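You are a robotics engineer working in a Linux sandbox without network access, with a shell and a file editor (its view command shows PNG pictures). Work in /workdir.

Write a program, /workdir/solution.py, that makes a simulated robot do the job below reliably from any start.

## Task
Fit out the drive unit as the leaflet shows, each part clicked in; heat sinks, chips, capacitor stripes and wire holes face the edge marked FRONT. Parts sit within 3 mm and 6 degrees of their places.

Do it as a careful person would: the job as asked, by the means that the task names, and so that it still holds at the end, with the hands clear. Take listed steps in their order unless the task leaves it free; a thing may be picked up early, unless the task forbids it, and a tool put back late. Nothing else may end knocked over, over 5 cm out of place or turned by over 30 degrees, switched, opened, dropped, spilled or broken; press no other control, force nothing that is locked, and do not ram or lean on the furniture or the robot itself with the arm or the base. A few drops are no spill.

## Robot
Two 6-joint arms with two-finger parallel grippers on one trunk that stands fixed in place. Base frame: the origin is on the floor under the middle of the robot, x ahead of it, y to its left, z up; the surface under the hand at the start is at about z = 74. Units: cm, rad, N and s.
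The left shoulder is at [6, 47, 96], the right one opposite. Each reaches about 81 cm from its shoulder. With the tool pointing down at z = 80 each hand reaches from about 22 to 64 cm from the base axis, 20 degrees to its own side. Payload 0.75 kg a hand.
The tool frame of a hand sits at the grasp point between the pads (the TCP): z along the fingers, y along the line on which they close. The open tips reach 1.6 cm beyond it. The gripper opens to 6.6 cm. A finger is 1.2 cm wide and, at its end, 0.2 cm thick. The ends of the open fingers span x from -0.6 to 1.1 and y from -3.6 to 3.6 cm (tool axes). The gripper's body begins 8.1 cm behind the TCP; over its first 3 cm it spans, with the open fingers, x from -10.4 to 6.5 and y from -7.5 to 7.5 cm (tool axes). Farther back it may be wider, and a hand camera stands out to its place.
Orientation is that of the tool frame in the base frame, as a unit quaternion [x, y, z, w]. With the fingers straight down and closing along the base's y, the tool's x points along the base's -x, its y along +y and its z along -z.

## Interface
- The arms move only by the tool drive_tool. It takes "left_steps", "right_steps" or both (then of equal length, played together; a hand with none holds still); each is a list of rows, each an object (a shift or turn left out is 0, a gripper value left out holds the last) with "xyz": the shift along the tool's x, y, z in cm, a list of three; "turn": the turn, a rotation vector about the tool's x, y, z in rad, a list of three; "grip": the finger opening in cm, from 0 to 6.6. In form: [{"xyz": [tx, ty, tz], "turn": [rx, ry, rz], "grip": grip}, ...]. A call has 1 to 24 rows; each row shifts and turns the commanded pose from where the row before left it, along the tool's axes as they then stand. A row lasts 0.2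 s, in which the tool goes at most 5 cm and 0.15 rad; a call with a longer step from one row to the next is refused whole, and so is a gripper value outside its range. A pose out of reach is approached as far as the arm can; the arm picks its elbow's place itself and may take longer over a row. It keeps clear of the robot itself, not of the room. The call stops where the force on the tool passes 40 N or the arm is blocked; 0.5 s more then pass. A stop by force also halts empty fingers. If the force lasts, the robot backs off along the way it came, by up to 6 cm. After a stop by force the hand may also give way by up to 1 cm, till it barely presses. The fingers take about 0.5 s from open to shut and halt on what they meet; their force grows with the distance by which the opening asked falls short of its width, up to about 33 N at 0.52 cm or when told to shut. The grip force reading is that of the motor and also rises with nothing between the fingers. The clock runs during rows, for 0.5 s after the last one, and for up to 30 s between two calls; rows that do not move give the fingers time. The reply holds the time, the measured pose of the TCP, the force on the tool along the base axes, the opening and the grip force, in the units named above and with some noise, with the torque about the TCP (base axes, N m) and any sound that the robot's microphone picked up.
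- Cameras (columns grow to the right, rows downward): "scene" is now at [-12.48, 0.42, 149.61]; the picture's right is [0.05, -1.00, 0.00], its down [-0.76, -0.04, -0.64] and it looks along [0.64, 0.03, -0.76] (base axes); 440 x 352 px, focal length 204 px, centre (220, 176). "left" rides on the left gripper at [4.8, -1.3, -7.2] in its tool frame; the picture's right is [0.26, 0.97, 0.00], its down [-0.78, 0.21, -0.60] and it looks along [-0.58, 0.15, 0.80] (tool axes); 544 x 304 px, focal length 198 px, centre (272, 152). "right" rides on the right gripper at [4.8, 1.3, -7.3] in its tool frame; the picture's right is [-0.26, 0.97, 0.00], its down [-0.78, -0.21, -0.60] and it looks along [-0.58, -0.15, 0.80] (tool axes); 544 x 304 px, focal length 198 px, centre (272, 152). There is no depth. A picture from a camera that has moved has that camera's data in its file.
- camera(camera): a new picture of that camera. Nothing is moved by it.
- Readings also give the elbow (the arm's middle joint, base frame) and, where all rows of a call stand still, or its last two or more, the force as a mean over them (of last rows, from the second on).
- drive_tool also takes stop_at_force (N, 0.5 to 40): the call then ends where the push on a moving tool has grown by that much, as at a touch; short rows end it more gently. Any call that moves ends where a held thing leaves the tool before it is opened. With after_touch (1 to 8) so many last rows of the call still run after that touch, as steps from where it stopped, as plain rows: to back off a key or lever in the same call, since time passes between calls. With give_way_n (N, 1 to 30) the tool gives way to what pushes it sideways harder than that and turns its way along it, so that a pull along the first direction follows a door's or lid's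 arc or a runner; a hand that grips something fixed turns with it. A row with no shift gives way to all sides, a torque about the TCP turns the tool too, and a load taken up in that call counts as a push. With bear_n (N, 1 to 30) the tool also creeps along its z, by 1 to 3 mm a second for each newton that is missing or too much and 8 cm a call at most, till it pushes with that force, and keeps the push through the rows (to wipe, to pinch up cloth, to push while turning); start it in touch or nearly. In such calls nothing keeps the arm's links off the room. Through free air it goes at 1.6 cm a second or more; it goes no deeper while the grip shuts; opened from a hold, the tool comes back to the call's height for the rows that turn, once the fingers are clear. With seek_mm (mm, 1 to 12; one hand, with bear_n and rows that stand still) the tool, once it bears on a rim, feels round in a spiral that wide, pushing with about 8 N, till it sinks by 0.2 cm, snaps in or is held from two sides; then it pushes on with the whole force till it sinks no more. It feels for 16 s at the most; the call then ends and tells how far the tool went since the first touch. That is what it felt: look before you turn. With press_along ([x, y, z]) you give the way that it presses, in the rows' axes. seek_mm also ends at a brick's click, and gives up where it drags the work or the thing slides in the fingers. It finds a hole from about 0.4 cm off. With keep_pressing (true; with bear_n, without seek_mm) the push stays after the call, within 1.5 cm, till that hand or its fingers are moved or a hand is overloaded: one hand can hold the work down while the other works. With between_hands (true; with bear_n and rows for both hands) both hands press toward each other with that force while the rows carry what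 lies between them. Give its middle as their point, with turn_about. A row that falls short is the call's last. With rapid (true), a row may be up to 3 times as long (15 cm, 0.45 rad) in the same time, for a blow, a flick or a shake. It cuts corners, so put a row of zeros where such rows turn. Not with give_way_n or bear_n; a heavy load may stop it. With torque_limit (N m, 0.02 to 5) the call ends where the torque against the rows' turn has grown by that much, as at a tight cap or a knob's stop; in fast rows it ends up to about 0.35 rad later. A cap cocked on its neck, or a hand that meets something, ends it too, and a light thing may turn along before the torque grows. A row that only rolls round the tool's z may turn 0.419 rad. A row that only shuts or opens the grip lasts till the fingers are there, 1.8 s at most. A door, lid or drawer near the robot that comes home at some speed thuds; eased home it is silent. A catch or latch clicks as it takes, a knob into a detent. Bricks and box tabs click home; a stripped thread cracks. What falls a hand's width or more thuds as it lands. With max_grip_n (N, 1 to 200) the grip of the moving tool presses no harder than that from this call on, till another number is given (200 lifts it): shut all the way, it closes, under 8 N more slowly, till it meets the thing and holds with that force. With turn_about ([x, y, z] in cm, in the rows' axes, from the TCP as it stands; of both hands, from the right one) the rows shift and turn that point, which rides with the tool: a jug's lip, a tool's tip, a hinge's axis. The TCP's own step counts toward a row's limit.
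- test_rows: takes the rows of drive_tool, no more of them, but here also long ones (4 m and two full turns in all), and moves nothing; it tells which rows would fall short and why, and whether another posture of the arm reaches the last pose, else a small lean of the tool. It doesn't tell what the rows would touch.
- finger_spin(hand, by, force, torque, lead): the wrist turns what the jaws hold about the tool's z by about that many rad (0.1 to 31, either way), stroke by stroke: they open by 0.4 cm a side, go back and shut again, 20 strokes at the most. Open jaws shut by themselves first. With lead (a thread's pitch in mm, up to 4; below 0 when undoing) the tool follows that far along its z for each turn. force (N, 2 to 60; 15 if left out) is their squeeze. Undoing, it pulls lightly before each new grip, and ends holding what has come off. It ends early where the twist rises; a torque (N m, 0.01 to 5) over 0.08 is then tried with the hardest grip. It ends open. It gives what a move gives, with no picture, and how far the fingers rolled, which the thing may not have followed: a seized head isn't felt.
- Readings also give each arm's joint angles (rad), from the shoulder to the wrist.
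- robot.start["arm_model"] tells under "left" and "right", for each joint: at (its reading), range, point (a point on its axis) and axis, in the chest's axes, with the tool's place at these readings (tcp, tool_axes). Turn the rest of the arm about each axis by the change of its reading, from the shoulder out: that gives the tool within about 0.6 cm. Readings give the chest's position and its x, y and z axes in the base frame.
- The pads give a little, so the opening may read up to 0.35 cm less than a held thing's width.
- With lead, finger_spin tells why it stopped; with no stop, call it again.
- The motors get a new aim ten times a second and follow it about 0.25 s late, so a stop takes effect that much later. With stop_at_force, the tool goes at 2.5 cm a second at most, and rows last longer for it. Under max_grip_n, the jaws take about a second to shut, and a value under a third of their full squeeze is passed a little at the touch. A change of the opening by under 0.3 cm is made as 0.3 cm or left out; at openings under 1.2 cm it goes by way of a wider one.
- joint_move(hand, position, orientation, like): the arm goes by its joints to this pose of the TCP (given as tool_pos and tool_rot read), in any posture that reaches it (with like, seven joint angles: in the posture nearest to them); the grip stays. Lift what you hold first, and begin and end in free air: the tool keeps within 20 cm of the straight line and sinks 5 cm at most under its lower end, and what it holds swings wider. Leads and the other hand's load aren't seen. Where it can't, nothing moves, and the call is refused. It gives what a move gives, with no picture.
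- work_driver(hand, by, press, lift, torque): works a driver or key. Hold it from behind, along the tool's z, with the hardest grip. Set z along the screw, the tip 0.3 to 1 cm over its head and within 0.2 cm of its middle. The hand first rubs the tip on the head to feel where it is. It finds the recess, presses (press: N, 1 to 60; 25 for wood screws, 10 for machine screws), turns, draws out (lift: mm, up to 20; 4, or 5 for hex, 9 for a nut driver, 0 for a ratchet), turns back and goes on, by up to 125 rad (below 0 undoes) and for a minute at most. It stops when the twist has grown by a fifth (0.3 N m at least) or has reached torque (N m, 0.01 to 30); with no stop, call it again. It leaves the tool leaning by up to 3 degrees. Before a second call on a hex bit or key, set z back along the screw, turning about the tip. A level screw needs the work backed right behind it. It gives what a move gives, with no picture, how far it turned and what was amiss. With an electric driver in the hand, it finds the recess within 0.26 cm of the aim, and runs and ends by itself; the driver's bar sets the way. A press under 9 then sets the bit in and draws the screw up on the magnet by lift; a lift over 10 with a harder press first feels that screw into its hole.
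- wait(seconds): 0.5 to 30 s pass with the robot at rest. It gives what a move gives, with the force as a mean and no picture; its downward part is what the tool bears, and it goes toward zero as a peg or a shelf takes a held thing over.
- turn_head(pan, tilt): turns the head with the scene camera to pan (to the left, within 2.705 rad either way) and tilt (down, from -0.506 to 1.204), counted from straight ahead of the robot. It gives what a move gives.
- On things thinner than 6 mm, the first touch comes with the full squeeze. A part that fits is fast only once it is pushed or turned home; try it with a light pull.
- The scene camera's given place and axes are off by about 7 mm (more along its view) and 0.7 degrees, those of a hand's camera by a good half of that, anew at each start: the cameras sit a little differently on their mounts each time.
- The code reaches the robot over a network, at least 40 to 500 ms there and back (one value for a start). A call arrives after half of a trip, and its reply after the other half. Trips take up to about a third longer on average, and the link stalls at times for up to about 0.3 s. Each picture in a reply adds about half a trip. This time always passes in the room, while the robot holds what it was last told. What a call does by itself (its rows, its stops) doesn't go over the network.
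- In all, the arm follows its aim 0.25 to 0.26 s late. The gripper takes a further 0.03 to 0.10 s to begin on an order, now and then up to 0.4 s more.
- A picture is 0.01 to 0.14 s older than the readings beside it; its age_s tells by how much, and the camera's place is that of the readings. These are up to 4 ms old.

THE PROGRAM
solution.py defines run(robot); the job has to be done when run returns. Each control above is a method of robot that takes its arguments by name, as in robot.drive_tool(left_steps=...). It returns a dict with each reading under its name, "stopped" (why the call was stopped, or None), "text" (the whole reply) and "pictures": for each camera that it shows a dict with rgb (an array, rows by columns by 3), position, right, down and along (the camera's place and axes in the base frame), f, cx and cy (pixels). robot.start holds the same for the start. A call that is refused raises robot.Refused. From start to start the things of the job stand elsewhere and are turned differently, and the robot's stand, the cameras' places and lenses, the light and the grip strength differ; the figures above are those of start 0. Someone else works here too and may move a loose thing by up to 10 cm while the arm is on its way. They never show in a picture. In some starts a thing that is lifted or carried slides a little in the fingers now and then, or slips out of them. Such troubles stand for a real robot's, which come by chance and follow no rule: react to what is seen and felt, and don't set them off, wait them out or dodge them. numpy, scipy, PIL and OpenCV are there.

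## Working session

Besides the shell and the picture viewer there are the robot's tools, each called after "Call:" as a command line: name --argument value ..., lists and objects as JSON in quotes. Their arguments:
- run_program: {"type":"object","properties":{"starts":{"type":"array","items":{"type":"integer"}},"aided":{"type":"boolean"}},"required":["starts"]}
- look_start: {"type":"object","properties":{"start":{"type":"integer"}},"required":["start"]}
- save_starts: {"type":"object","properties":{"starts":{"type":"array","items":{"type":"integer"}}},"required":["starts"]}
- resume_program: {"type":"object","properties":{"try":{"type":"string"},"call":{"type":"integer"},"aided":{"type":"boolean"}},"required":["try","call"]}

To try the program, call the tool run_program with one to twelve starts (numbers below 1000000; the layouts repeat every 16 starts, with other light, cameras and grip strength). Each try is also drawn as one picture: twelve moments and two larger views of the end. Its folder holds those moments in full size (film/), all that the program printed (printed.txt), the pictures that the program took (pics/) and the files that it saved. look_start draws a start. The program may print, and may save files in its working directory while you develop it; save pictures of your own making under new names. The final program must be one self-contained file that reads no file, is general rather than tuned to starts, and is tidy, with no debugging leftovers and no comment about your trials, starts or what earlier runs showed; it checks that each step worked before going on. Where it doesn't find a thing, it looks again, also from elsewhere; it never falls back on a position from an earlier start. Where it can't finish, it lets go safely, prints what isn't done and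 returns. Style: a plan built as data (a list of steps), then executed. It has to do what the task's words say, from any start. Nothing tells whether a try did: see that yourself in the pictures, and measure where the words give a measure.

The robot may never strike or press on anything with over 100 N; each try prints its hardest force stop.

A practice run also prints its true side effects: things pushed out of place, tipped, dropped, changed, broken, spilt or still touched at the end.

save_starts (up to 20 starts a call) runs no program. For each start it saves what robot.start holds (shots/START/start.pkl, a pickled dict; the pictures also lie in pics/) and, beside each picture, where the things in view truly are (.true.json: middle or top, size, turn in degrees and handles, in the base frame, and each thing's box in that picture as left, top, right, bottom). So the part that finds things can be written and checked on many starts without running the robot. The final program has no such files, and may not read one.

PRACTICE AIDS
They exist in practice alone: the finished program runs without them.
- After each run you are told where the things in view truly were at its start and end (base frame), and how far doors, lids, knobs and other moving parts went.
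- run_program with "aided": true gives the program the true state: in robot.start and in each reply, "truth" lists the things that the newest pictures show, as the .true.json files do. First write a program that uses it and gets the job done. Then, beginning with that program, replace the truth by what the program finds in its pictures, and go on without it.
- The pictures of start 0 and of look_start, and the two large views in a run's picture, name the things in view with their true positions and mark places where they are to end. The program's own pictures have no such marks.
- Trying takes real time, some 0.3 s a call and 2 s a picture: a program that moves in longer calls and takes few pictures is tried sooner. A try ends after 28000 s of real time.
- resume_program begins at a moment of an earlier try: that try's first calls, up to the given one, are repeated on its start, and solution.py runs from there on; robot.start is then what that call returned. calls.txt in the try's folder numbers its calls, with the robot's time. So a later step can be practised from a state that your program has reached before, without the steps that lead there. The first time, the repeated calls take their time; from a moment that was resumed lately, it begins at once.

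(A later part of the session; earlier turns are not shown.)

```bash
cd /workdir && cat src/c_vision.py src/d_arm.py src/e_room.py
```

```text
# ---------------------------------------------------------------- drawing shapes and fitting them to pictures


def runs_of(counts):
    """For runs of these lengths: the run of each element and its place in that run."""
    run = np.repeat(np.arange(len(counts), dtype=np.int32), counts)
    return run, np.arange(len(run), dtype=np.int32) - np.repeat((np.cumsum(counts) - counts).astype(np.int32), counts)


def draw(quads, f, cx, cy, width, height):
    """Per pixel the nearest quadrilateral (counted from 1, 0 for none) and its inverse depth."""
    normals = np.cross(quads[:, 2] - quads[:, 0], quads[:, 3] - quads[:, 1])
    offsets = (normals * quads.mean(1)).sum(1)
    shown = np.flatnonzero((offsets < -1e-6) & (quads[..., 2].max(1) > 0.3))
    quads, planes = quads[shown], normals[shown] / offsets[shown, None]
    edges = np.cross(quads, np.roll(quads, -1, 1)) + (1e-18, 0, -1e-12)
    ahead = quads[..., 2].min(1) > 0.05
    v = f * quads[..., 1] / np.maximum(quads[..., 2], 0.05) + cy - 0.5
    first = np.where(ahead, np.ceil(v.min(1)), 0).clip(0, height).astype(int)
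    last = np.where(ahead, np.ceil(v.max(1)), height).clip(0, height).astype(int)
    face, row = runs_of(last - first)
    row = row + first[face]
    y = (row + 0.5 - cy) / f
    a, b, c = edges.T[:, :, face]
    cut = -(b * y + c) / a * f + cx - 0.5
    left = np.ceil(np.where(a < 0, cut, 0).max(0, initial=0).clip(0, width)).astype(int)
    right = np.ceil(np.where(a > 0, cut, width).min(0, initial=width).clip(0, width)).astype(int)
    counts = np.maximum(right - left, 0)
    along = runs_of(counts)[1]
    plane = planes[face] * 2.0 ** 19
    start = plane[:, 0] * (left + 0.5 - cx) / f + plane[:, 1] * y + plane[:, 2]
    near = np.repeat(start.astype('f'), counts) + np.repeat((plane[:, 0] / f).astype('f'), counts) * along.astype('f')
    packed = (near.clip(0, 2 ** 20 - 1).astype(np.int32) << 11) + np.repeat((shown[face] + 1).astype(np.int32), counts)
    canvas = np.zeros(height * width, np.int32)
    np.maximum.at(canvas, np.repeat(row * width + left, counts) + along, packed)
    canvas = canvas.reshape(height, width)
    return canvas & 2047, (canvas >> 11).astype('f') / 2 ** 19


def blur(image, sigma):
    size = 2 * int(2.5 * sigma + 0.5) + 1
    return cv2.GaussianBlur(image, (size, size), sigma)


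def grow(image, by):
    return cv2.dilate(image, np.ones((2 * by + 1, 2 * by + 1), np.uint8))


def shrink(image, by):
    height, width = image.shape[0] // by, image.shape[1] // by
    return cv2.resize(image[:height * by, :width * by], (width, height), interpolation=cv2.INTER_AREA)


def spread(image, weight):
    """Carries the colours of the weighted pixels smoothly over the whole image."""
    small = shrink(np.dstack([image * weight[..., None], weight]), 2)
    field = blur(small, 1.0) + 0.02 * blur(small, 4.0) + 1e-4 * (small.mean((0, 1)) + 1e-6)
    return cv2.resize(field[..., :3] / field[..., 3:], image.shape[1::-1])


def detail(image):
    return blur(image, 0.7) - blur(image, 2.5)


class View:
    """A picture with its camera; free is 1 where the camera's own fingers are not in the way."""

    def __init__(self, picture):
        self.rgb = np.ascontiguousarray(picture['rgb'], np.uint8)
        self.f, self.cx, self.cy = picture['f'], picture['cx'], picture['cy']
        axes = np.array([picture['right'], picture['down'], picture['along']]).T
        self.pose = pose_of(picture['position'], rot_of(vector_of(axes)))
        self.height, self.width = self.rgb.shape[:2]
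        self.free = np.ones((self.height, self.width), 'f')

    def pixels(self, points):
        """Picture places of points in the camera's frame."""
        return points[..., :2] / np.maximum(points[..., 2:], 0.3) * self.f + (self.cx, self.cy)

    def places(self, pixels, height):
        """Where the rays through picture places meet a level plane."""
        flat = (np.asarray(pixels) - (self.cx, self.cy)) / self.f
        rays = flat @ self.pose[:3, :2].T + self.pose[:3, 2]
        return self.pose[:3, 3] + rays * (height - self.pose[2, 3]) / np.minimum(rays[..., 2:], -1e-3)

    def window(self, points, scale, margin=7):
        """Left, top, right and bottom round points, in pixels that are scale times as wide."""
        uv = self.pixels(points) / scale
        size = (self.width // scale, self.height // scale)
        return np.r_[np.clip(uv.min(0) - margin, 0, size), np.clip(uv.max(0) + margin + 1, 0, size)].astype(int)

    def draw(self, quads):
        return draw(quads, self.f, self.cx, self.cy, self.width, self.height)

    def without(self, hidden):
        """This view with more of it hidden."""
        view = copy(self)
        view.free = self.free * (1 - grow(hidden.astype('f'), 1))
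        return view


class Sketch:
    """A shape drawn into a window of a view, with its shades matched to what the view shows."""

    def __init__(self, view, shape, pose, scale, window, trust=6.0):
        left, top, right, bottom = window
        width, height = right - left, bottom - top
        self.f, self.cx, self.cy = view.f / scale, view.cx / scale - left, view.cy / scale - top
        self.size = width, height
        self.fine = 3 if width * height < 16000 else 2
        part = np.s_[top * scale:bottom * scale, left * scale:right * scale]
        self.seen = shrink(view.rgb[part].astype('f'), scale)
        shares, self.near = self.shares(shape, pose)
        glossy = np.array([0] + [p == 'pcb' for p in shape.paints], 'f')
        outside, gloss = (shares @ np.c_[np.eye(len(glossy), 1, dtype='f'), glossy]).T.reshape(2, height, width)
        self.inside = 1 - outside
        self.free = 1 - grow((shrink(view.free[part], scale) < 0.99).astype('f'), 1)
        self.ground = np.zeros_like(self.seen)
        for area in (outside, gloss):
            if area.any():
                self.ground += area[..., None] * spread(self.seen, (grow(1 - area, 1) < 0.01) * self.free)
        up = shape.normals @ (view.pose[2, :3] @ pose[:3, :3])
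        guess = np.vstack([np.zeros(3), shape.colours * (0.58 + 0.42 * up.clip(-0.3, 1))[:, None]]).astype('f')
        solid = ((self.inside - gloss > 0.9) * self.free).ravel()
        gain = (solid @ self.seen.reshape(-1, 3).sum(1) + 3e3) / (solid @ (shares @ guess.sum(1)) + 3e3)
        painted = (1 - glossy)[:, None] * (np.arange(len(glossy)) > 0)[:, None]
        self.guess = guess * np.float32(np.clip(gain, 0.6, 1.5)) * painted
        self.colours = self.guess.copy()
        self.counts = (shares.T @ self.free.ravel())[:, None]
        for _ in range(3 if trust < np.inf else 0):
            miss = (self.seen - self.paint(shares)) * self.free[..., None]
            pull = shares.T @ miss.reshape(-1, 3) + trust * (self.guess - self.colours)
            self.colours += painted * pull / (self.counts + trust)
        self.drawn = self.paint(shares)
        self.drawn += (self.seen - self.drawn) * (1 - self.free[..., None])

    def shares(self, shape, pose):
        """How much of each pixel is ground and each patch; and each pixel's inverse depth."""
        (width, height), n = self.size, self.fine
        quads, patch = carry(pose, shape.quads), np.r_[0, shape.patch + 1]
        faces, near = draw(quads, self.f * n, self.cx * n, self.cy * n, width * n, height * n)
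        labels = patch.astype(np.int32)[faces.reshape(height, n, width, n).transpose(0, 2, 1, 3).ravel()]
        parts = (np.full(len(labels), 1 / n ** 2, 'f'), labels, np.arange(0, len(labels) + 1, n * n, dtype=np.int32))
        return sparse.csr_matrix(parts, shape=(width * height, len(shape.paints) + 1)), grow(near, 1)[1::n, 1::n]

    def paint(self, shares):
        return blur((shares @ self.colours).reshape(self.seen.shape) + self.ground, 0.55)

    def slopes(self, pose):
        """The telling pixels, their points on the shape and how their colours change with the pose."""
        self.model = detail(self.drawn)
        du, dv = (cv2.Sobel(self.model, -1, *d, ksize=1, scale=0.5) for d in ((1, 0), (0, 1)))
        near = grow(self.near, 1)
        near = np.where(near > 0, near, grow(near, 2))
        usable = (near > 0) & (grow(1 - self.free, 1) == 0) & (cv2.transform(du * du + dv * dv, np.ones((1, 3))) > 1.0)
        usable[:2] = usable[-2:] = usable[:, :2] = usable[:, -2:] = False
        v, u = np.nonzero(usable)
        thin = len(u) // 6000 + 1
        v, u = v[::thin], u[::thin]
        rays = np.c_[(u + 0.5 - self.cx) / self.f, (v + 0.5 - self.cy) / self.f, np.ones(len(u))]
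        points = carry(inverse(pose), rays / near[v, u, None])
        flows = [(pose[i, :3] - rays[:, i, None] * pose[2, :3]) * (self.f * near[v, u, None]) for i in (0, 1)]
        flow_u, flow_v = (np.hstack([flow, np.cross(points, flow)]).astype('f')[:, None] for flow in flows)
        return v, u, points, du[v, u, :, None] * flow_u + dv[v, u, :, None] * flow_v


class Fit:
    """The pose of a shape in a camera's frame, the information on it and how well the picture agrees (0 to 1)."""

    def __init__(self, view, shape, pose, scales, prior, expected=None):
        self.pose, self.info, self.match, self.sketch = pose, np.zeros((6, 6)), 0.0, None
        expected = pose if expected is None else expected
        for scale in scales:
            window = view.window(carry(self.pose, shape.corners), scale)
            if min(window[2:] - window[:2]) < 8:
                return
            self.sketch = Sketch(view, shape, self.pose, scale, window, 6.0 if scale == 1 else 20.0)
            self.improve(self.sketch, prior, expected)

    def improve(self, sketch, prior, expected):
        v, u, points, slopes = sketch.slopes(self.pose)
        if len(u) < 12:
            self.match = 0.0
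            return
        seen, wanted, flat = detail(sketch.seen), sketch.model[v, u], slopes.reshape(-1, 6)
        plot = np.zeros(sketch.free.shape, 'f')
        plot[v, u] = 1
        density = cv2.blur(plot, (5, 5))[v, u]
        for _ in range(5):
            p = carry(self.pose, points)
            places = p[:, :2] / p[:, 2:] * sketch.f + (sketch.cx - 0.5, sketch.cy - 0.5)
            found = cv2.remap(seen, places.astype('f')[None], None, cv2.INTER_LINEAR)[0]
            miss = found - wanted
            plot[v, u] = np.einsum('ij,ij->i', miss, miss)
            weight = 0.15 / (12 + cv2.blur(plot, (5, 5))[v, u] / density)
            weighted = flat * np.repeat(weight, 3)[:, None]
            self.info = (weighted.T @ flat).astype(float)
            pull = prior @ step_between(self.pose, expected) - weighted.T @ miss.ravel()
            self.pose = stepped(self.pose, np.linalg.solve(self.info + prior, pull))
        even = 1 / (150 + blur(cv2.transform(sketch.model ** 2, np.ones((1, 3))), 2.0)[v, u, None])
        self.match = float((even * found * wanted).sum() / np.sqrt((even * found ** 2).sum() * (even * wanted ** 2).sum() + 1e-9))

    def evidence(self):
        """How much of the picture's fine detail the shape accounts for."""
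        if self.sketch is None:
            return 0.0
        seen = detail(self.sketch.seen)
        plain, rest = (np.log(40 + (d * d).sum(2)) for d in (seen, seen - self.sketch.model))
        return float(((plain - rest) * (grow(self.sketch.inside, 3) > 0) * (1 - grow(1 - self.sketch.free, 2))).sum())


def slide(view, shape, pose, scale, reach, rolls=(0,)):
    """Turns a pose about the camera to where the shape, slid by up to reach pixels, agrees best."""
    best = (-np.inf, pose)
    pad = int(reach / scale) + 1
    for roll in rolls:
        middle = carry(pose, (shape.low + shape.high) / 2)
        rolled = pose_of(rot=rot_of(middle / norm(middle) * roll)) @ pose
        window = view.window(carry(rolled, shape.corners), scale, pad + 3)
        if min(window[2:] - window[:2]) < 8:
            continue
        sketch = Sketch(view, shape, rolled, scale, window, np.inf)
        free = 1 - grow(1 - sketch.free, 1)
        v, u = np.nonzero(sketch.inside * free)
        if len(u) < 5:
            continue
        seen, drawn = (d * (free / np.sqrt(blur((d * d).sum(2), 2.0) + 100))[..., None]
                       for d in (detail(sketch.seen), detail(sketch.drawn)))
        drawn *= grow(sketch.inside, 2)[..., None]
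        scores = cv2.matchTemplate(np.pad(seen, ((pad, pad), (pad, pad), (0, 0))), drawn, cv2.TM_CCORR)
        scores /= (drawn ** 2).sum() + 1e-6
        _, score, _, at = cv2.minMaxLoc(scores)
        if score > best[0]:
            a = np.array([u.mean() + 0.5 - sketch.cx, v.mean() + 0.5 - sketch.cy, sketch.f])
            b = a + (at[0] - pad, at[1] - pad, 0)
            best = (score, pose_of(rot=rot_of(np.cross(a, b) / norm(a) / norm(b))) @ rolled)
    return best


# ---------------------------------------------------------------- the arms

UPPER_ARM, FOREARM, HAND = 30.594, 30.0, 20.0
OPEN = 6.6
DOWN = np.diag([-1.0, 1.0, -1.0])
# Waist, upper arm from the vertical, elbow bend, forearm roll, wrist pitch, wrist spin.
LOWEST = np.array([-2.0, -0.9, 0.36, -2.85, 0.25, -2.88])
HIGHEST = np.array([2.0, 1.385, 2.8, 2.85, 2.06, 2.88])
# How far each joint trails its command.
PLAY = np.array([0.002, 0.016, 0.0065, 0.002, 0.002, 0.002])
# Spreads of an arm's errors: six joint zeros, the place of its base, the seat of its gripper.
ARM_SPREADS = np.r_[0.012, 0.012, 0.015, 0.05, 0.05, 0.05, 0.6, 0.6, 0.6, 0.15, 0.1, 0.15, 0.006, 0.006, 0.006]


def turns(axis, angles):
    """Rotations about the x, y or z axis (0, 1, 2) for an array of angles."""
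    i, j = (axis + 1) % 3, (axis + 2) % 3
    out = np.zeros(np.shape(angles) + (3, 3))
    out[..., axis, axis] = 1
    out[..., i, i] = out[..., j, j] = np.cos(angles)
    out[..., j, i] = np.sin(angles)
    out[..., i, j] = -out[..., j, i]
    return out


def poses_of(places, rots):
    out = np.zeros(np.broadcast_shapes(np.shape(places)[:-1], np.shape(rots)[:-2]) + (4, 4))
    out[..., :3, :3], out[..., :3, 3], out[..., 3, 3] = rots, places, 1
    return out


def slack(joints):
    """How far the joints stay within their working ranges; below 0 they are outside."""
    return np.minimum(joints - LOWEST, HIGHEST - joints).min(-1)


class Arm:
    """One arm. Poses are true ones, except aim and reading, which are as the motors count."""

    def __init__(self, name, start):
        self.name, self.side = name, 1 if name == 'left' else -1
        self.shoulder = np.array([6.0, 47.0 * self.side, 96.0])
        self.errors = np.zeros(len(ARM_SPREADS))
        self.note(start)
        self.aim, self.strain = self.reading, np.zeros(6)
        along, right = np.array([-0.577, 0.153 * self.side, 0.8023]), np.array([0.2563 * self.side, 0.9666, 0])
        self.mount = pose_of((4.82, -1.28 * self.side, -7.25), rot_of(vector_of(np.c_[right, np.cross(along, right), along])))
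        self.part = self.hold = None

    def note(self, reply):
        turn = Rotation.from_quat(reply[f'{self.name}_tool_rot'])
        self.reading = pose_of(reply[f'{self.name}_tool_pos'], turn.as_matrix())
        self.gap = reply[f'{self.name}_finger_gap']

    def links(self, joints):
        """Elbow, wrist and tool pose for joint angles."""
        waist, upper, bend, roll, pitch, spin = np.moveaxis(joints, -1, 0)
        base = turns(2, waist)
        fore = base @ turns(1, upper + bend)
        rot = fore @ turns(2, roll) @ turns(1, pitch) @ turns(2, spin)
        elbow = self.shoulder + UPPER_ARM * (base @ turns(1, upper))[..., 2]
        wrist = elbow + FOREARM * fore[..., 2]
        return elbow, wrist, poses_of(wrist + HAND * rot[..., 2], rot)

    def angles(self, poses):
        """Joint angles of a faultless arm for tool poses; out of reach, the elbow is straight."""
        wrist = poses[..., :3, 3] - HAND * poses[..., :3, 2] - self.shoulder
        span = norm(wrist, axis=-1)
        waist = np.arctan2(wrist[..., 1], wrist[..., 0])
        bend = np.arccos(np.clip((span ** 2 - UPPER_ARM ** 2 - FOREARM ** 2) / (2 * UPPER_ARM * FOREARM), -1, 1))
        upper = np.arccos(wrist[..., 2] / span) - np.arctan2(FOREARM * np.sin(bend), UPPER_ARM + FOREARM * np.cos(bend))
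        rest = np.swapaxes(turns(2, waist) @ turns(1, upper + bend), -1, -2) @ poses[..., :3, :3]
        return np.stack([waist, upper, bend, np.arctan2(rest[..., 1, 2], rest[..., 0, 2]),
                         np.arccos(rest[..., 2, 2].clip(-1, 1)), np.arctan2(rest[..., 2, 1], -rest[..., 2, 0])], -1)

    def joints_for(self, poses):
        """True joint angles for true tool poses."""
        return self.angles(pose_of(-self.errors[6:9]) @ poses @ inverse(stepped(np.eye(4), self.errors[9:])))

    def counted(self, joints):
        """The pose that the motors count at true joint angles."""
        return self.links(joints - self.errors[:6])[2]

    def truly(self, reading, errors=None):
        errors = self.errors if errors is None else errors
        return stepped(shifted(self.links(self.angles(reading) + errors[:6])[2], errors[6:9]), errors[9:])

    @property
    def pose(self):
        return self.truly(self.reading)

    @property
    def joints(self):
        return self.angles(self.reading) + self.errors[:6]

    def fingers(self, view, mount=None):
        quads = carry(inverse(self.mount if mount is None else mount), finger_quads(self.gap))
        return (view.draw(quads)[0] > 0).astype('f')

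    def find_mount(self, views):
        """Finds where the camera sits on the gripper from the outline of the fingers in several views."""
        images = [blur(view.rgb.astype('f'), 0.6) for view in views]
        lit = [(a.max(2) > 125) | ((a.max(2) - a.min(2) > 24) & (a.max(2) > 80)) for a in images]
        dark = cv2.morphologyEx((np.mean(lit, 0) < 0.2).astype('f'), cv2.MORPH_OPEN, np.ones((3, 3)))
        weights = np.zeros((views[0].height // 2, views[0].width // 2), 'f')
        weights[:120] = shrink(grow(self.fingers(views[0]), 16), 2)[:120]
        weights[:, 70:200] *= 2.5
        prior, step = 3 / np.repeat((0.3, 0.005), 3) ** 2, np.zeros(6)
        for sigma in (6, 6, 4, 3, 2, 2, 1.2, 1.2, 1.2):
            drawn, *others = (blur(shrink(self.fingers(views[0], stepped(self.mount, step + d)), 2), sigma).ravel()
                              for d in np.eye(7, 6, -1) * np.repeat((0.04, 0.004), 3))
            slopes = (np.array(others) - drawn) / np.repeat((0.04, 0.004), 3)[:, None]
            miss = blur(shrink(dark, 2), sigma).ravel() - drawn
            weighted = slopes * weights.ravel() / (1 + (miss / 0.3) ** 2)
            step += np.linalg.solve(weighted @ slopes.T + np.diag(prior), weighted @ miss - prior * step)
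        self.mount = stepped(self.mount, step)


# ---------------------------------------------------------------- keeping clear

Box = namedtuple('Box', 'pose half')


def box_of(pose, low, high):
    low, high = np.asarray(low, float), np.asarray(high, float)
    return Box(pose @ pose_of((low + high) / 2), (high - low) / 2)


def boxes_of(kind, pose):
    low, high = kind.shape.low, kind.shape.high
    if kind.sort == 'card':
        return [box_of(pose, (low[0], -high[1], 0), high), box_of(pose, low + (0.6, 0, 1.9), high - (0.6, 0, 0.2))]
    return [box_of(pose, low, high)]


BENCH = box_of(np.eye(4), (-50, -150, 0), (150, 150, TABLE))
STAND = box_of(np.eye(4), (-40, -70, 80), (17, 70, 84.5))
CLUTTER = box_of(np.eye(4), (-50, -150, 0), (150, 150, TABLE + 4))


def distances(box, points):
    """How far points lie outside a box; inside, below 0."""
    beyond = np.abs((points - box.pose[:3, 3]) @ box.pose[:3, :3]) - box.half
    return norm(np.maximum(beyond, 0), axis=-1) + np.minimum(beyond.max(-1), 0)


def clearance(boxes, balls, far=3.0):
    """The least gap, up to far, between the boxes and each set of balls (x, y, z, radius)."""
    flat = balls.reshape(-1, 4)
    gaps = np.full(len(flat), far)
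    low, high = (np.ascontiguousarray((flat[:, :3] + sign * (flat[:, 3:] + far)).T) for sign in (-1, 1))
    for box in boxes:
        middle, extent = box.pose[:3, 3:], (np.abs(box.pose[:3, :3]) @ box.half)[:, None]
        near = np.flatnonzero(((low < middle + extent) & (high > middle - extent)).all(0))
        gaps[near] = np.minimum(gaps[near], distances(box, flat[near, :3]) - flat[near, 3])
    return gaps.reshape(balls.shape[:-1]).min(-1, initial=far)


def gap_between(balls, others):
    """The least gap between each set of balls and one other set."""
    return (cdist(balls.reshape(-1, 4)[:, :3], others[:, :3]) - others[:, 3] - balls.reshape(-1, 4)[:, 3:]).reshape(
        balls.shape[:-2] + (-1,)).min(-1)


def placed(poses, balls):
    middles = balls[..., :3] @ np.swapaxes(poses[..., :3, :3], -1, -2) + poses[..., None, :3, 3]
    return np.concatenate([middles, np.broadcast_to(balls[..., 3:], middles.shape[:-1] + (1,))], -1)


@lru_cache(None)
def shut_hand(side):
    """Balls that cover the gripper, with a margin round its body but none at the fingertips, and how they open."""
    balls = [(x, 0, z, 3.9, 0) for x in (-8.3, -4.5) for z in (-11.2, -13.5)]
    balls += [(0, y, -10.4, 3.4, 0) for y in (-5.6, -2.8, 0, 2.8, 5.6)]
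    balls += [(5.2, -1.4 * side, -8.6, 2.1, 0), (3.5, -0.8 * side, -11.5, 2.8, 0), (0, 0, -14, 4.2, 0), (0, 0, -17, 4.2, 0)]
    loops = finger_loops(0, 1)
    for loop in [loops[0] + (loops[1] - loops[0]) * t for t in (0, 0.25, 0.5, 0.75, 1, 1.3)] + loops[2:10:2]:
        points = np.vstack([loop, (loop[0] + loop[1]) / 2, (loop[2] + loop[3]) / 2])
        balls += [(x, y * finger, z, 0.05 * (1.6 - z), finger / 2) for x, y, z in points for finger in (1, -1)]
    return np.array(balls)[:, :4], np.array(balls)[:, 4:] * (0, 1, 0, 0)


BODY, TIPS = np.s_[:13], np.s_[13:85]


def hand_balls(side, gaps, which=np.s_[:]):
    balls, opening = shut_hand(side)
    return balls[which] + np.asarray(gaps)[..., None, None] * opening[which]


def part_balls(shape):
    grid = np.array(list(itertools.product(*np.linspace(shape.low, shape.high, 3).T)))
    return np.c_[grid, np.zeros(len(grid))]


def link_balls(arm, joints):
    elbow, wrist, _ = arm.links(joints)
    middles = [arm.shoulder + (elbow - arm.shoulder) * t for t in (0.6, 0.8)]
    middles = np.stack(middles + [elbow + (wrist - elbow) * t for t in np.linspace(0, 1, 7)], -2)
    return np.concatenate([middles, np.full(middles.shape[:-1] + (1,), 5.5)], -1)


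def arm_balls(arm, joints, gap):
    """Balls that cover an arm, its gripper and what it holds."""
    balls = hand_balls(arm.side, gap)
    if arm.part:
        balls = np.vstack([balls, placed(arm.hold, part_balls(arm.part.shape))])
    return np.concatenate([placed(pose_of(arm.errors[6:9]) @ arm.links(joints)[2], balls), link_balls(arm, joints)], -2)


class Part:
    """A loose part with its pose and the information on that pose."""

    def __init__(self, name, pose, info):
        self.name, self.pose, self.info = name, pose, info
        self.kind, self.shape = KINDS[name], KINDS[name].shape
        self.score, self.rivals = 0.0, []

    @property
    def middle(self):
        return carry(self.pose, self.shape.middle)

    def turned(self, angle):
        return pose_of(self.middle, rot_z(angle)) @ pose_of(-self.middle) @ self.pose

    def like(self, other, angle, height=0.35):
        return (self.name == other.name and abs(self.middle[2] - other.middle[2]) < height
                and min(apart(pose, other.pose)[1] for pose in self.pose @ twins_of(self.kind)) < angle)


class Room:
    """What is known about the things on the bench."""

    def __init__(self):
        self.board = self.tray = None
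        self.leaflet, self.parts, self.filled = [], [], ()

    def supports(self, without=None):
        """Boxes for what a part can lie on."""
        boxes = [BENCH]
        if self.tray is not None:
            boxes += [box_of(self.tray, (-x, -10.8, 0), (x, 10.8, z)) for x, z in ((10.6, 1.3), (11.9, 0.4))]
        if self.board is not None:
            boxes.append(box_of(self.board, (-13.9, -9.65, 0), (13.9, 9.65, PCB)))
            for step in PLAN:
                kind, seat = KINDS[step.part], self.board @ seat_of(step)
                x, y = np.array(kind.socket.outer) / 2
                boxes.append(box_of(seat, (-x, -y, -0.2), (x, y, kind.socket.top - FLOOR)))
                if step in self.filled and step is not without:
                    boxes += boxes_of(kind, seat)
        return boxes

    def boxes(self, without=None):
        loose = [box for part in self.parts if part is not without for box in boxes_of(part.kind, part.pose)]
        return [STAND] + self.leaflet + self.supports(without) + loose

    def heights(self, places):
        """The height of the support at each place."""
        tops = np.full(len(places), TABLE)
        for box in self.supports():
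            over = (np.abs((places - box.pose[:3, 3]) @ box.pose[:3, :2]) < box.half[:2]).all(1)
            tops = np.maximum(tops, over * (box.pose[2, 3] + box.half[2]))
        return tops

    def shape(self, without=None):
        shape = Shape()
        shape.cap(oblong(50, 0, (200, 300), TABLE), 'mat')
        shape.band(*(carry(self.board, oblong(0, 0, size, z)) for size, z in (((28.5, 20), 0), ((27.7, 19.2), 1))), 'fin')
        shape.join(board_shape(self.filled), self.board)
        if self.tray is not None:
            shape.join(TRAY, self.tray)
        for part in self.parts:
            if part is not without:
                shape.join(part.shape, part.pose)
        return shape.done()
```

```bash
cd /workdir && cat src/e_scan.py src/f_body.py
```

```text
# ---------------------------------------------------------------- telling things by their colours

# How much darker and brighter than its paint a surface may look, as logarithms.
SHADES = dict(mat=(-0.42, 0.3), steel=(-0.7, 0.3), white=(-0.55, 0.3), fin=(-1.2, 0.5), sleeve=(-0.6, 0.12),
              hole=(-1, 0.5), tan=(-1.0, 0.2), copper=(-0.9, 0.25), black=(-0.8, 0.25), navy=(-0.7, 0.35))
FACES = [np.eye(3), rot_x(np.pi), rot_x(np.pi / 2), rot_y(np.pi / 2), rot_x(-np.pi / 2), rot_y(-np.pi / 2)]
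Blob = namedtuple('Blob', 'place pixel names whole')


def tones_of(rgb):
    return np.log(np.asarray(rgb, 'f') + 12) @ np.array([[1, -0.5, 1 / 3], [-1, -0.5, 1 / 3], [0, 1, 1 / 3]], 'f')


def misfit(tones, paint):
    """How unlike a paint each pixel is, from 0 to 5."""
    u, v, light = tones_of(PAINT[paint])
    vivid, (darkest, brightest) = np.hypot(u, v), SHADES.get(paint, (-0.7, 0.2))
    axes = np.array([[u, v, 0], [-v, u, 0], [0, 0, vivid]]) / vivid / [[0.05 + 0.2 * vivid], [0.035 + 0.07 * vivid], [0.1]]
    off = np.abs(cv2.transform(tones, np.c_[axes, -axes @ (u, v, light + (darkest + brightest) / 2)]))
    off[..., 2] = (off[..., 2] - 5 * (brightest - darkest)).clip(0)
    return np.minimum(cv2.transform(off * off, np.full((1, 3), 0.5)), 5)


def opened(mask, size):
    return cv2.morphologyEx(mask.astype(np.uint8), cv2.MORPH_OPEN, np.ones((size, size), np.uint8))


def islands(mask, least=1):
    """The pixel places of each connected area, the largest first."""
    _, labels, stats, _ = cv2.connectedComponentsWithStats(mask.astype(np.uint8))
    order = 1 + np.argsort(-stats[1:, cv2.CC_STAT_AREA])
    return [np.argwhere(labels == i)[:, ::-1] + 0.5 for i in order if stats[i, cv2.CC_STAT_AREA] >= least]


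def hull_of(pixels, like):
    return cv2.fillConvexPoly(np.zeros(like.shape, np.uint8), cv2.convexHull(pixels.astype(np.int32)), 1)


def rests_of(kind):
    """The ways a part can lie."""
    if kind.sort == 'capacitor':
        return FACES[:2] + [FACES[2] @ rot_z(roll) for roll in np.arange(6) * np.pi / 3]
    return FACES[:{1: 6, 2: 4, 4: 3}[kind.turns]]


class Scan:
    """A view read against what is known of the room."""

    def __init__(self, view, room):
        self.view, self.room = view, room
        rgb = blur(view.rgb.astype('f'), 0.5)
        red, green, blue = (few := rgb[::3, ::3].reshape(-1, 3)).T
        bluish = few[(blue > 1.15 * red) & (blue < 2 * red) & (green > 1.08 * red) & (blue > green) & (blue > 70)]
        tones = tones_of(rgb * np.float32(PAINT['mat'] / np.median(np.vstack([bluish, [PAINT['mat']] * 300]), 0)))
        self.misfits = {paint: misfit(tones, paint) for paint in PAINT}
        self.misfits['fin'] = np.min([self.misfits[mirrored] for mirrored in ('fin', 'steel', 'sleeve', 'mat')], 0)
        patches = islands(opened(self.misfits['mat'] < 1, 5), 300)
        self.mat = hull_of(np.vstack(patches + [np.zeros((0 if patches else 1, 2))]), view.free)
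        self.known = self.near = self.ground = None

    def expect(self, without=None):
        """Works out how unlike the known things and the mat each pixel is."""
        view, shape = self.view, self.room.shape(without)
        faces, self.near = view.draw(carry(inverse(view.pose), shape.quads))
        paints = np.r_[0, np.array([list(PAINT).index(p) for p in shape.paints])[shape.patch]][faces]
        self.ground = np.full(faces.shape, 5, 'f')
        for i in np.flatnonzero(np.bincount(paints.ravel())):
            np.minimum(self.ground, self.misfits[list(PAINT)[i]], self.ground, where=grow(np.uint8(paints == i), 2) > 0)
        self.known = self.mat | (paints > 0)
        for box in self.room.leaflet + [STAND]:
            outline = Shape()
            outline.box(0, 0, 2 * box.half[:2], -box.half[2], box.half[2], 'white')
            self.known &= view.draw(carry(inverse(view.pose) @ box.pose, outline.quads))[1] <= self.near
        self.ground[self.known == 0] = 1.5

    def blobs(self, afar=False):
        """The spots that nothing known accounts for."""
        view = self.view
        self.expect()
        usable = self.known * (view.free > 0)
        likest = np.min([self.misfits[paint] for paint in {kind.paint for kind in KINDS.values()} | {'black', 'steel'}], 0)
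        odd = (self.ground > (3.5 if afar else likest + 2)) * usable
        edge = grow(np.pad(1 - usable[1:-1, 1:-1], 1, constant_values=1), 3)
        odd = opened(odd, 2) if afar else opened(cv2.morphologyEx(odd, cv2.MORPH_CLOSE, np.ones((3, 3))), 3)
        blobs = []
        for pixels in islands(odd, 6):
            pixel = pixels.mean(0)
            place = view.places(pixel, TABLE + 1.5)
            place = view.places(pixel, self.room.heights(place[None])[0] + 1.5)
            u, v = pixels.T.astype(int)
            each = (carry(inverse(view.pose), place)[2] / view.f) ** 2
            areas = {name: (self.misfits[kind.paint][v, u] < 2).sum() * each for name, kind in KINDS.items()}
            names = [name for name in KINDS if areas[name] > max(0.25 * max(areas.values()), 0.2)]
            if len(u) * each > 1.2:
                blobs.append(Blob(place, pixel, names or ['capacitor'], not edge[v, u].any()))
        return blobs

    def shown(self, part):
        """Row, column and paint of the pixels at which a part is in sight."""
        view, shape, pose = self.view, part.shape, inverse(self.view.pose) @ part.pose
        left, top, right, bottom = view.window(carry(pose, shape.corners), 1, 1)
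        faces, near = draw(carry(pose, shape.quads), view.f, view.cx - left, view.cy - top, right - left, bottom - top)
        v, u = np.nonzero((1.02 * near > self.near[top:bottom, left:right]) * view.free[top:bottom, left:right])
        return v + top, u + left, np.array(shape.paints)[shape.patch[faces[v, u] - 1]]

    def lacks(self, part):
        """Whether a part ought to be in plain sight and is not."""
        v, u, paints = self.shown(part)
        there = grow(opened(self.misfits[part.kind.paint] < 3, 2), 2)[v, u][paints == part.kind.paint]
        return len(there) > 250 and there.mean() < 0.2

    def guesses(self, name, pixel):
        """Rough poses of a part near a pixel, each after its score and the name."""
        view, kind = self.view, KINDS[name]
        shape, camera = kind.shape, inverse(view.pose)
        around = circle(0, 0, 1.2, 0, 6) + view.places(pixel, TABLE + 2)
        levels = set(self.room.heights(around).round(1))
        levels |= {TABLE + 0.4} if TABLE + 1.3 in levels else set()
        size = view.f * norm(shape.high - shape.low) / max(carry(camera, around[0])[2], 6)
        scale = max(1, round(size / 26))
        reach, half = 8, int(0.7 * size / scale) + 1
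        paints = sorted(set(shape.paints))
        maps = np.dstack([shrink(cv2.getRectSubPix((self.ground - self.misfits[paint]) * view.free,
                                                   (2 * scale * (half + reach),) * 2, tuple(pixel - 0.5)), scale) for paint in paints])
        windows = np.lib.stride_tricks.sliding_window_view(maps, (2 * half, 2 * half, len(paints)))
        inks = np.vstack([np.zeros(len(paints)), np.array(shape.paints)[shape.patch, None] == paints]).astype('f')
        centre = (np.array([view.cx, view.cy]) - pixel) / scale + half
        lies = [(rot_z(yaw * DEG) @ rest, floor - ((shape.quads - shape.middle) @ rest[2]).min())
                for floor in levels for rest in rests_of(kind)
                for yaw in range(0, 360 // kind.turns if abs(rest[2, 2]) > 0.5 else 360, 15)]
        stamps = []
        for rot, height in lies:
            quads = carry(camera @ pose_of(view.places(pixel, height), rot), shape.quads - shape.middle)
            stamps.append(inks[draw(quads, view.f / scale, *centre, 2 * half, 2 * half)[0]].ravel())
        found = []
        for (rot, height), scores in zip(lies, np.array(stamps) @ windows.reshape(-1, len(stamps[0])).T):
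            place = view.places(pixel + scale * (np.array(divmod(scores.argmax(), 2 * reach + 1))[::-1] - reach), height)
            score = scores.max() * scale ** 2 * (1.1 if rot[2, 2] > 0.9 else 1)
            found.append((score, name, pose_of(place - rot @ shape.middle, rot)))
        return found

    def lying(self, name, pose):
        """A part at a rough pose; it may lean where its support is uneven."""
        kind = KINDS[name]
        middle = kind.shape.middle
        uneven = np.ptp(self.room.heights(carry(pose, middle + 1.1 * (part_balls(kind.shape)[:, :3] - middle)))) > 0.1
        lean = 0.2 if uneven else 0.008
        if kind.sort == 'card':
            lean = 0.03 if pose[2, 2] > 0.9 else 0.2
        about = adjoint(pose_of(-middle))
        return Part(name, pose, about.T @ belief(pose[:3, :3], (0.6, 0.6, 0.4 if uneven else 0.15), (lean, lean, 0.2)) @ about)

    def refine(self, part, odds=1.0, reach=0):
        """A part fitted to this view and scored."""
        view, pose = self.view, inverse(self.view.pose) @ part.pose
        near = grow(view.draw(carry(pose, part.shape.quads))[1], 3)
        clear = view.without((near > 0) & (self.near > 1.02 * near))
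        start = slide(clear, part.shape, pose, 2, reach)[1] if reach else pose
        fit = Fit(clear, part.shape, start, (2, 2, 1, 1, 1), part.info, pose)
        part = Part(part.name, view.pose @ fit.pose, part.info + fit.info)
        v, u, paints = self.shown(part)
        gain = self.ground[v, u].sum() - sum(self.misfits[paint][v, u] @ (paints == paint) for paint in set(paints))
        part.match, part.gain = fit.match, gain / (len(u) + 30)
        if fit.match > 0.4 and gain > 0.9 * (len(u) + 30):
            part.score = odds * (gain + 4 * fit.evidence()) * (1.04 if part.pose[2, 2] > 0.9 else 1)
        return part

    def recognise(self, names, pixel, earlier=None):
        """The part that lies at a pixel, with the rivals that are nearly as likely; or None."""
        rough = sorted((guess for name in names for guess in self.guesses(name, pixel)), key=lambda guess: -guess[0])
        chosen = []
        for score, name, pose in rough:
            if len(chosen) == 10 or score <= 0.75 * rough[0][0]:
                break
            part = self.lying(name, pose)
            if not any(part.like(other, 0.4) for other in chosen):
                chosen.append(part)
        found = [self.refine(part, 0.92) for part in chosen]
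        for rival in earlier.rivals if earlier else ():
            info = np.linalg.inv(np.linalg.inv(rival.info) + np.diag(np.repeat((0.25, 0.8 * DEG), 3) ** 2))
            found.append(self.refine(Part(rival.name, rival.pose, info), rival.score / earlier.score, 12))
        found.sort(key=lambda part: -part.score)
        if not found or found[0].score <= 0:
            return None
        for part in found:
            if part.score > 0.92 * found[0].score and not any(part.like(other, 0.15) for other in found[0].rivals):
                found[0].rivals.append(part)
        return found[0]

    def slab(self, shape, paints, height, turns):
        """The pose of a large, flat thing of these paints on the mat; or None."""
        view = self.view
        mask = np.uint8(np.min([self.misfits[paint] for paint in paints], 0) < 2.5) * self.mat * (view.free > 0)
        fits = []
        for pixels in islands(opened(cv2.morphologyEx(mask, cv2.MORPH_CLOSE, np.ones((7, 7))), 11), 400)[:2]:
            middle, _, angle = cv2.minAreaRect(view.places(pixels, TABLE + height)[:, :2].astype('f'))
            for quarter in range(4 // turns):
                pose = inverse(view.pose) @ pose_of((*middle, TABLE), rot_z((angle + 90 * quarter) * DEG))
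                start = slide(view, shape, pose, 1, 6, (-0.08, 0, 0.08))[1]
                fits.append(Fit(view, shape, start, (1,) * 4, belief(np.eye(3), (3, 3, 0.1), (0.005, 0.005, 0.2)), pose))
        fit = max(fits, key=Fit.evidence, default=None)
        return level(view.pose @ fit.pose) if fit and fit.match > 0.5 else None

    def leaflet(self):
        """A box round the leaflet, which leans back from the mat, in a list that may be empty."""
        view = self.view
        for pixels in islands(opened(self.misfits['white'] < 1.5, 2) & self.mat, 200)[:1]:
            lowest = [(u, pixels[pixels[:, 0] == u, 1].max() + 0.5) for u in np.unique(pixels[:, 0])]
            places = view.places(lowest, TABLE)[:, :2]
            along, through = cv2.fitLine(places.astype('f'), cv2.DIST_L1, 0, 0.01, 0.01).reshape(2, 2)
            edge = places[np.abs((places - through) @ (along[1], -along[0])) < 2]
            foot = pose_of((*(edge[0] + edge[-1]) / 2, TABLE), rot_z(-np.arctan(along[0] / along[1])))
            start = slide(view, LEAFLET, inverse(view.pose) @ foot, 1, 4)[1]
            prior = belief(np.eye(3), (2, 2, 0.05), (0.01, 0.02, 0.1))
            fit = Fit(view, LEAFLET, start, (1,) * 4, prior, inverse(view.pose) @ foot)
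            foot = level(view.pose @ fit.pose) if fit.match > 0.3 else foot
            return [box_of(foot @ pose_of(rot=rot_y(0.46)), (-0.3, -21.5, 0), (20, 21.5, 30))]
        return []


# ---------------------------------------------------------------- moving


class Setback(Exception):
    """Something did not go as meant; the step is taken up again from what is seen then."""


def eased(length):
    """Fractions of a way that is this many full rows long, starting and ending gently."""
    for count in itertools.count(1):
        speeds = np.minimum(np.minimum(np.arange(1, count + 1), np.arange(count, 0, -1)) / 3, 1)
        if speeds.sum() >= length:
            return np.cumsum(speeds) / speeds.sum()


class Body:
    """The two arms and their moves."""

    def __init__(self, robot, room):
        self.robot, self.room = robot, room
        self.arms = [Arm(name, robot.start) for name in ('left', 'right')]
        self.chance = np.random.default_rng(0)

    def other(self, arm):
        return self.arms[arm is self.arms[0]]

    def note(self, reply):
        for arm in self.arms:
            arm.note(reply)
        return reply

    def drive(self, arm, aims, grip=None, **options):
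        """Plays commanded poses, one to a row."""
        for first in range(0, len(aims), 24):
            poses = [arm.aim, *aims[first:first + 24]]
            steps = [step_between(a, b).tolist() for a, b in zip(poses, poses[1:])]
            rows = [dict(xyz=step[:3], turn=step[3:]) for step in steps]
            if grip is not None and first == 0:
                rows[0]['grip'] = float(grip)
            reply = self.note(self.robot.drive_tool(**{f'{arm.name}_steps': rows}, **options))
            arm.aim = poses[-1]
            for change in np.diff(arm.angles(np.array(poses)), axis=0):
                arm.strain = np.clip(arm.strain + change, -PLAY, PLAY)
            if reply['stopped']:
                arm.aim, arm.strain = arm.reading, np.zeros(6)
                if not options:
                    raise Setback(reply['stopped'])
                break
        return reply

    def grip(self, arm, gap, rows=1):
        return self.drive(arm, [arm.aim] * rows, gap)

    def line(self, start, end, speed):
        step = step_between(start, end)
        return [stepped(start, step * t) for t in eased(max(norm(step[:3]) / speed, norm(step[3:]) / 0.1))]

    def swing(self, arm, way):
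        """Commanded poses along a way through joint angles."""
        aims = []
        for a, b in zip(way, way[1:]):
            samples = arm.counted(np.linspace(a, b, 9))
            length = 8 * max(max(d / 4.6, r / 0.142) for d, r in map(apart, samples, samples[1:]))
            aims += list(arm.counted(a + eased(length)[:, None] * (b - a)))
        return aims

    def room_for(self, arm, joints, gap, boxes):
        """For each set of joint angles the gaps to the known things, to what may lie about and to the other arm."""
        other, balls = self.other(arm), arm_balls(arm, joints, gap)
        others = arm_balls(other, other.joints, other.gap)
        return np.stack([clearance(boxes, balls), clearance([CLUTTER], balls), gap_between(balls, others)], -1)

    def way_to(self, arm, start, goal, gap):
        """Joint angles to pass through so that the arm stays clear."""
        boxes = self.room.boxes()
        ends = np.minimum(self.room_for(arm, np.array([start, goal]), gap, boxes), 2.8)

        def shortfall(way):
            joints = np.vstack([np.linspace(a, b, 2 + int(np.abs(b - a) @ (30, 30, 20, 10, 10, 5))) for a, b in zip(way, way[1:])])
            places = arm.links(joints)[2][:, :3, 3]
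            wanted = np.minimum(ends + 0.25 * cdist(places, places[[0, -1]])[..., None] - 0.3, 2.8).min(1)
            return (wanted - self.room_for(arm, joints, gap, boxes)).max()

        def raised(joints, by, fold):
            return np.clip(joints + (0, -by - fold, 1.6 * fold, 0, by - 0.6 * fold, 0), LOWEST, HIGHEST)

        ways = [[start, goal]]
        for by, fold in ((0.1, 0), (0.1, 0.2), (0.22, 0), (0.22, 0.35), (0.35, 0.6)):
            a, b = raised(start, by, fold), raised(goal, by, fold)
            ways += [[start, b, goal], [start, a, goal], [start, a, b, goal]]
        for _ in range(25):
            a, b = (raised(j + self.chance.normal(0, 0.2, 6), *self.chance.uniform(0, 0.4, 2)) for j in (start, goal))
            ways.append([start, a, b, goal])
        tried = []
        for way in ways:
            tried.append(shortfall(way))
            if tried[-1] <= 0:
                break
        if min(tried) > 1.5:
            raise Setback(f'no clear way for the {arm.name} arm')
        return ways[np.argmin(tried)]

    def travel(self, arm, pose, grip=None):
        """Goes through free air to a pose, roughly."""
        start, goal = arm.angles(arm.aim) + arm.errors[:6], arm.joints_for(pose)
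        if slack(goal) < -0.1:
            raise Setback(f'out of reach for the {arm.name} arm')
        way = self.way_to(arm, start, goal, arm.gap if grip is None else grip)
        self.drive(arm, self.swing(arm, way), grip)

    def glide(self, arm, pose, speed=1.5, grip=None):
        """Goes straight to a pose, commanding each soft joint as far ahead as it will trail."""
        poses = [arm.reading] + self.line(arm.reading, arm.counted(arm.joints_for(pose)), speed)
        joints = arm.angles(np.array(poses))
        lead, strain, aims = arm.angles(arm.aim) - joints[0] - arm.strain, arm.strain, []
        for before, after in zip(joints, joints[1:]):
            change = after - before
            strain = np.clip(strain + np.where(np.abs(change) > 0.001, 12 * change, 0), -PLAY, PLAY)
            aims += [before + lead + strain] * (not aims) + [after + lead + strain]
        return self.drive(arm, list(arm.links(np.array(aims))[2]), grip)

    def viewpoint(self, arm, place, distance=10.0, unlike=()):
        """A clear pose from which the arm's camera sees a place, not along the given lines of sight; or None."""
        away = place - arm.shoulder
        tilts, spins = (a.ravel() * DEG for a in np.meshgrid(np.arange(-15, 76, 15), np.arange(0, 360, 20)))
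        rots = rot_z(np.arctan2(away[1], away[0])) @ turns(1, -tilts) @ turns(2, spins) @ DOWN
        poses = poses_of(place - rots @ (0.9 - 0.08 * distance, 0, distance), rots)
        joints = arm.joints_for(poses)
        costs = 3 * tilts ** 2 + 0.4 * np.abs(joints - arm.joints).max(1)
        sights = place - (poses @ arm.mount)[:, :3, 3]
        for sight in unlike:
            costs += 25 * (sights @ sight / norm(sights, axis=1) / norm(sight) - 0.88).clip(0)
        boxes = self.room.boxes()
        for i in np.argsort(costs):
            if slack(joints[i]) > 0 and self.room_for(arm, joints[i], arm.gap, boxes).min() > 2.4:
                return poses[i]
        return None

    def park(self, arm, grip=None):
        pose = pose_of((33, 46 * arm.side, 97), DOWN)
        if apart(arm.pose, pose)[0] > 5:
            self.travel(arm, pose, grip)
```

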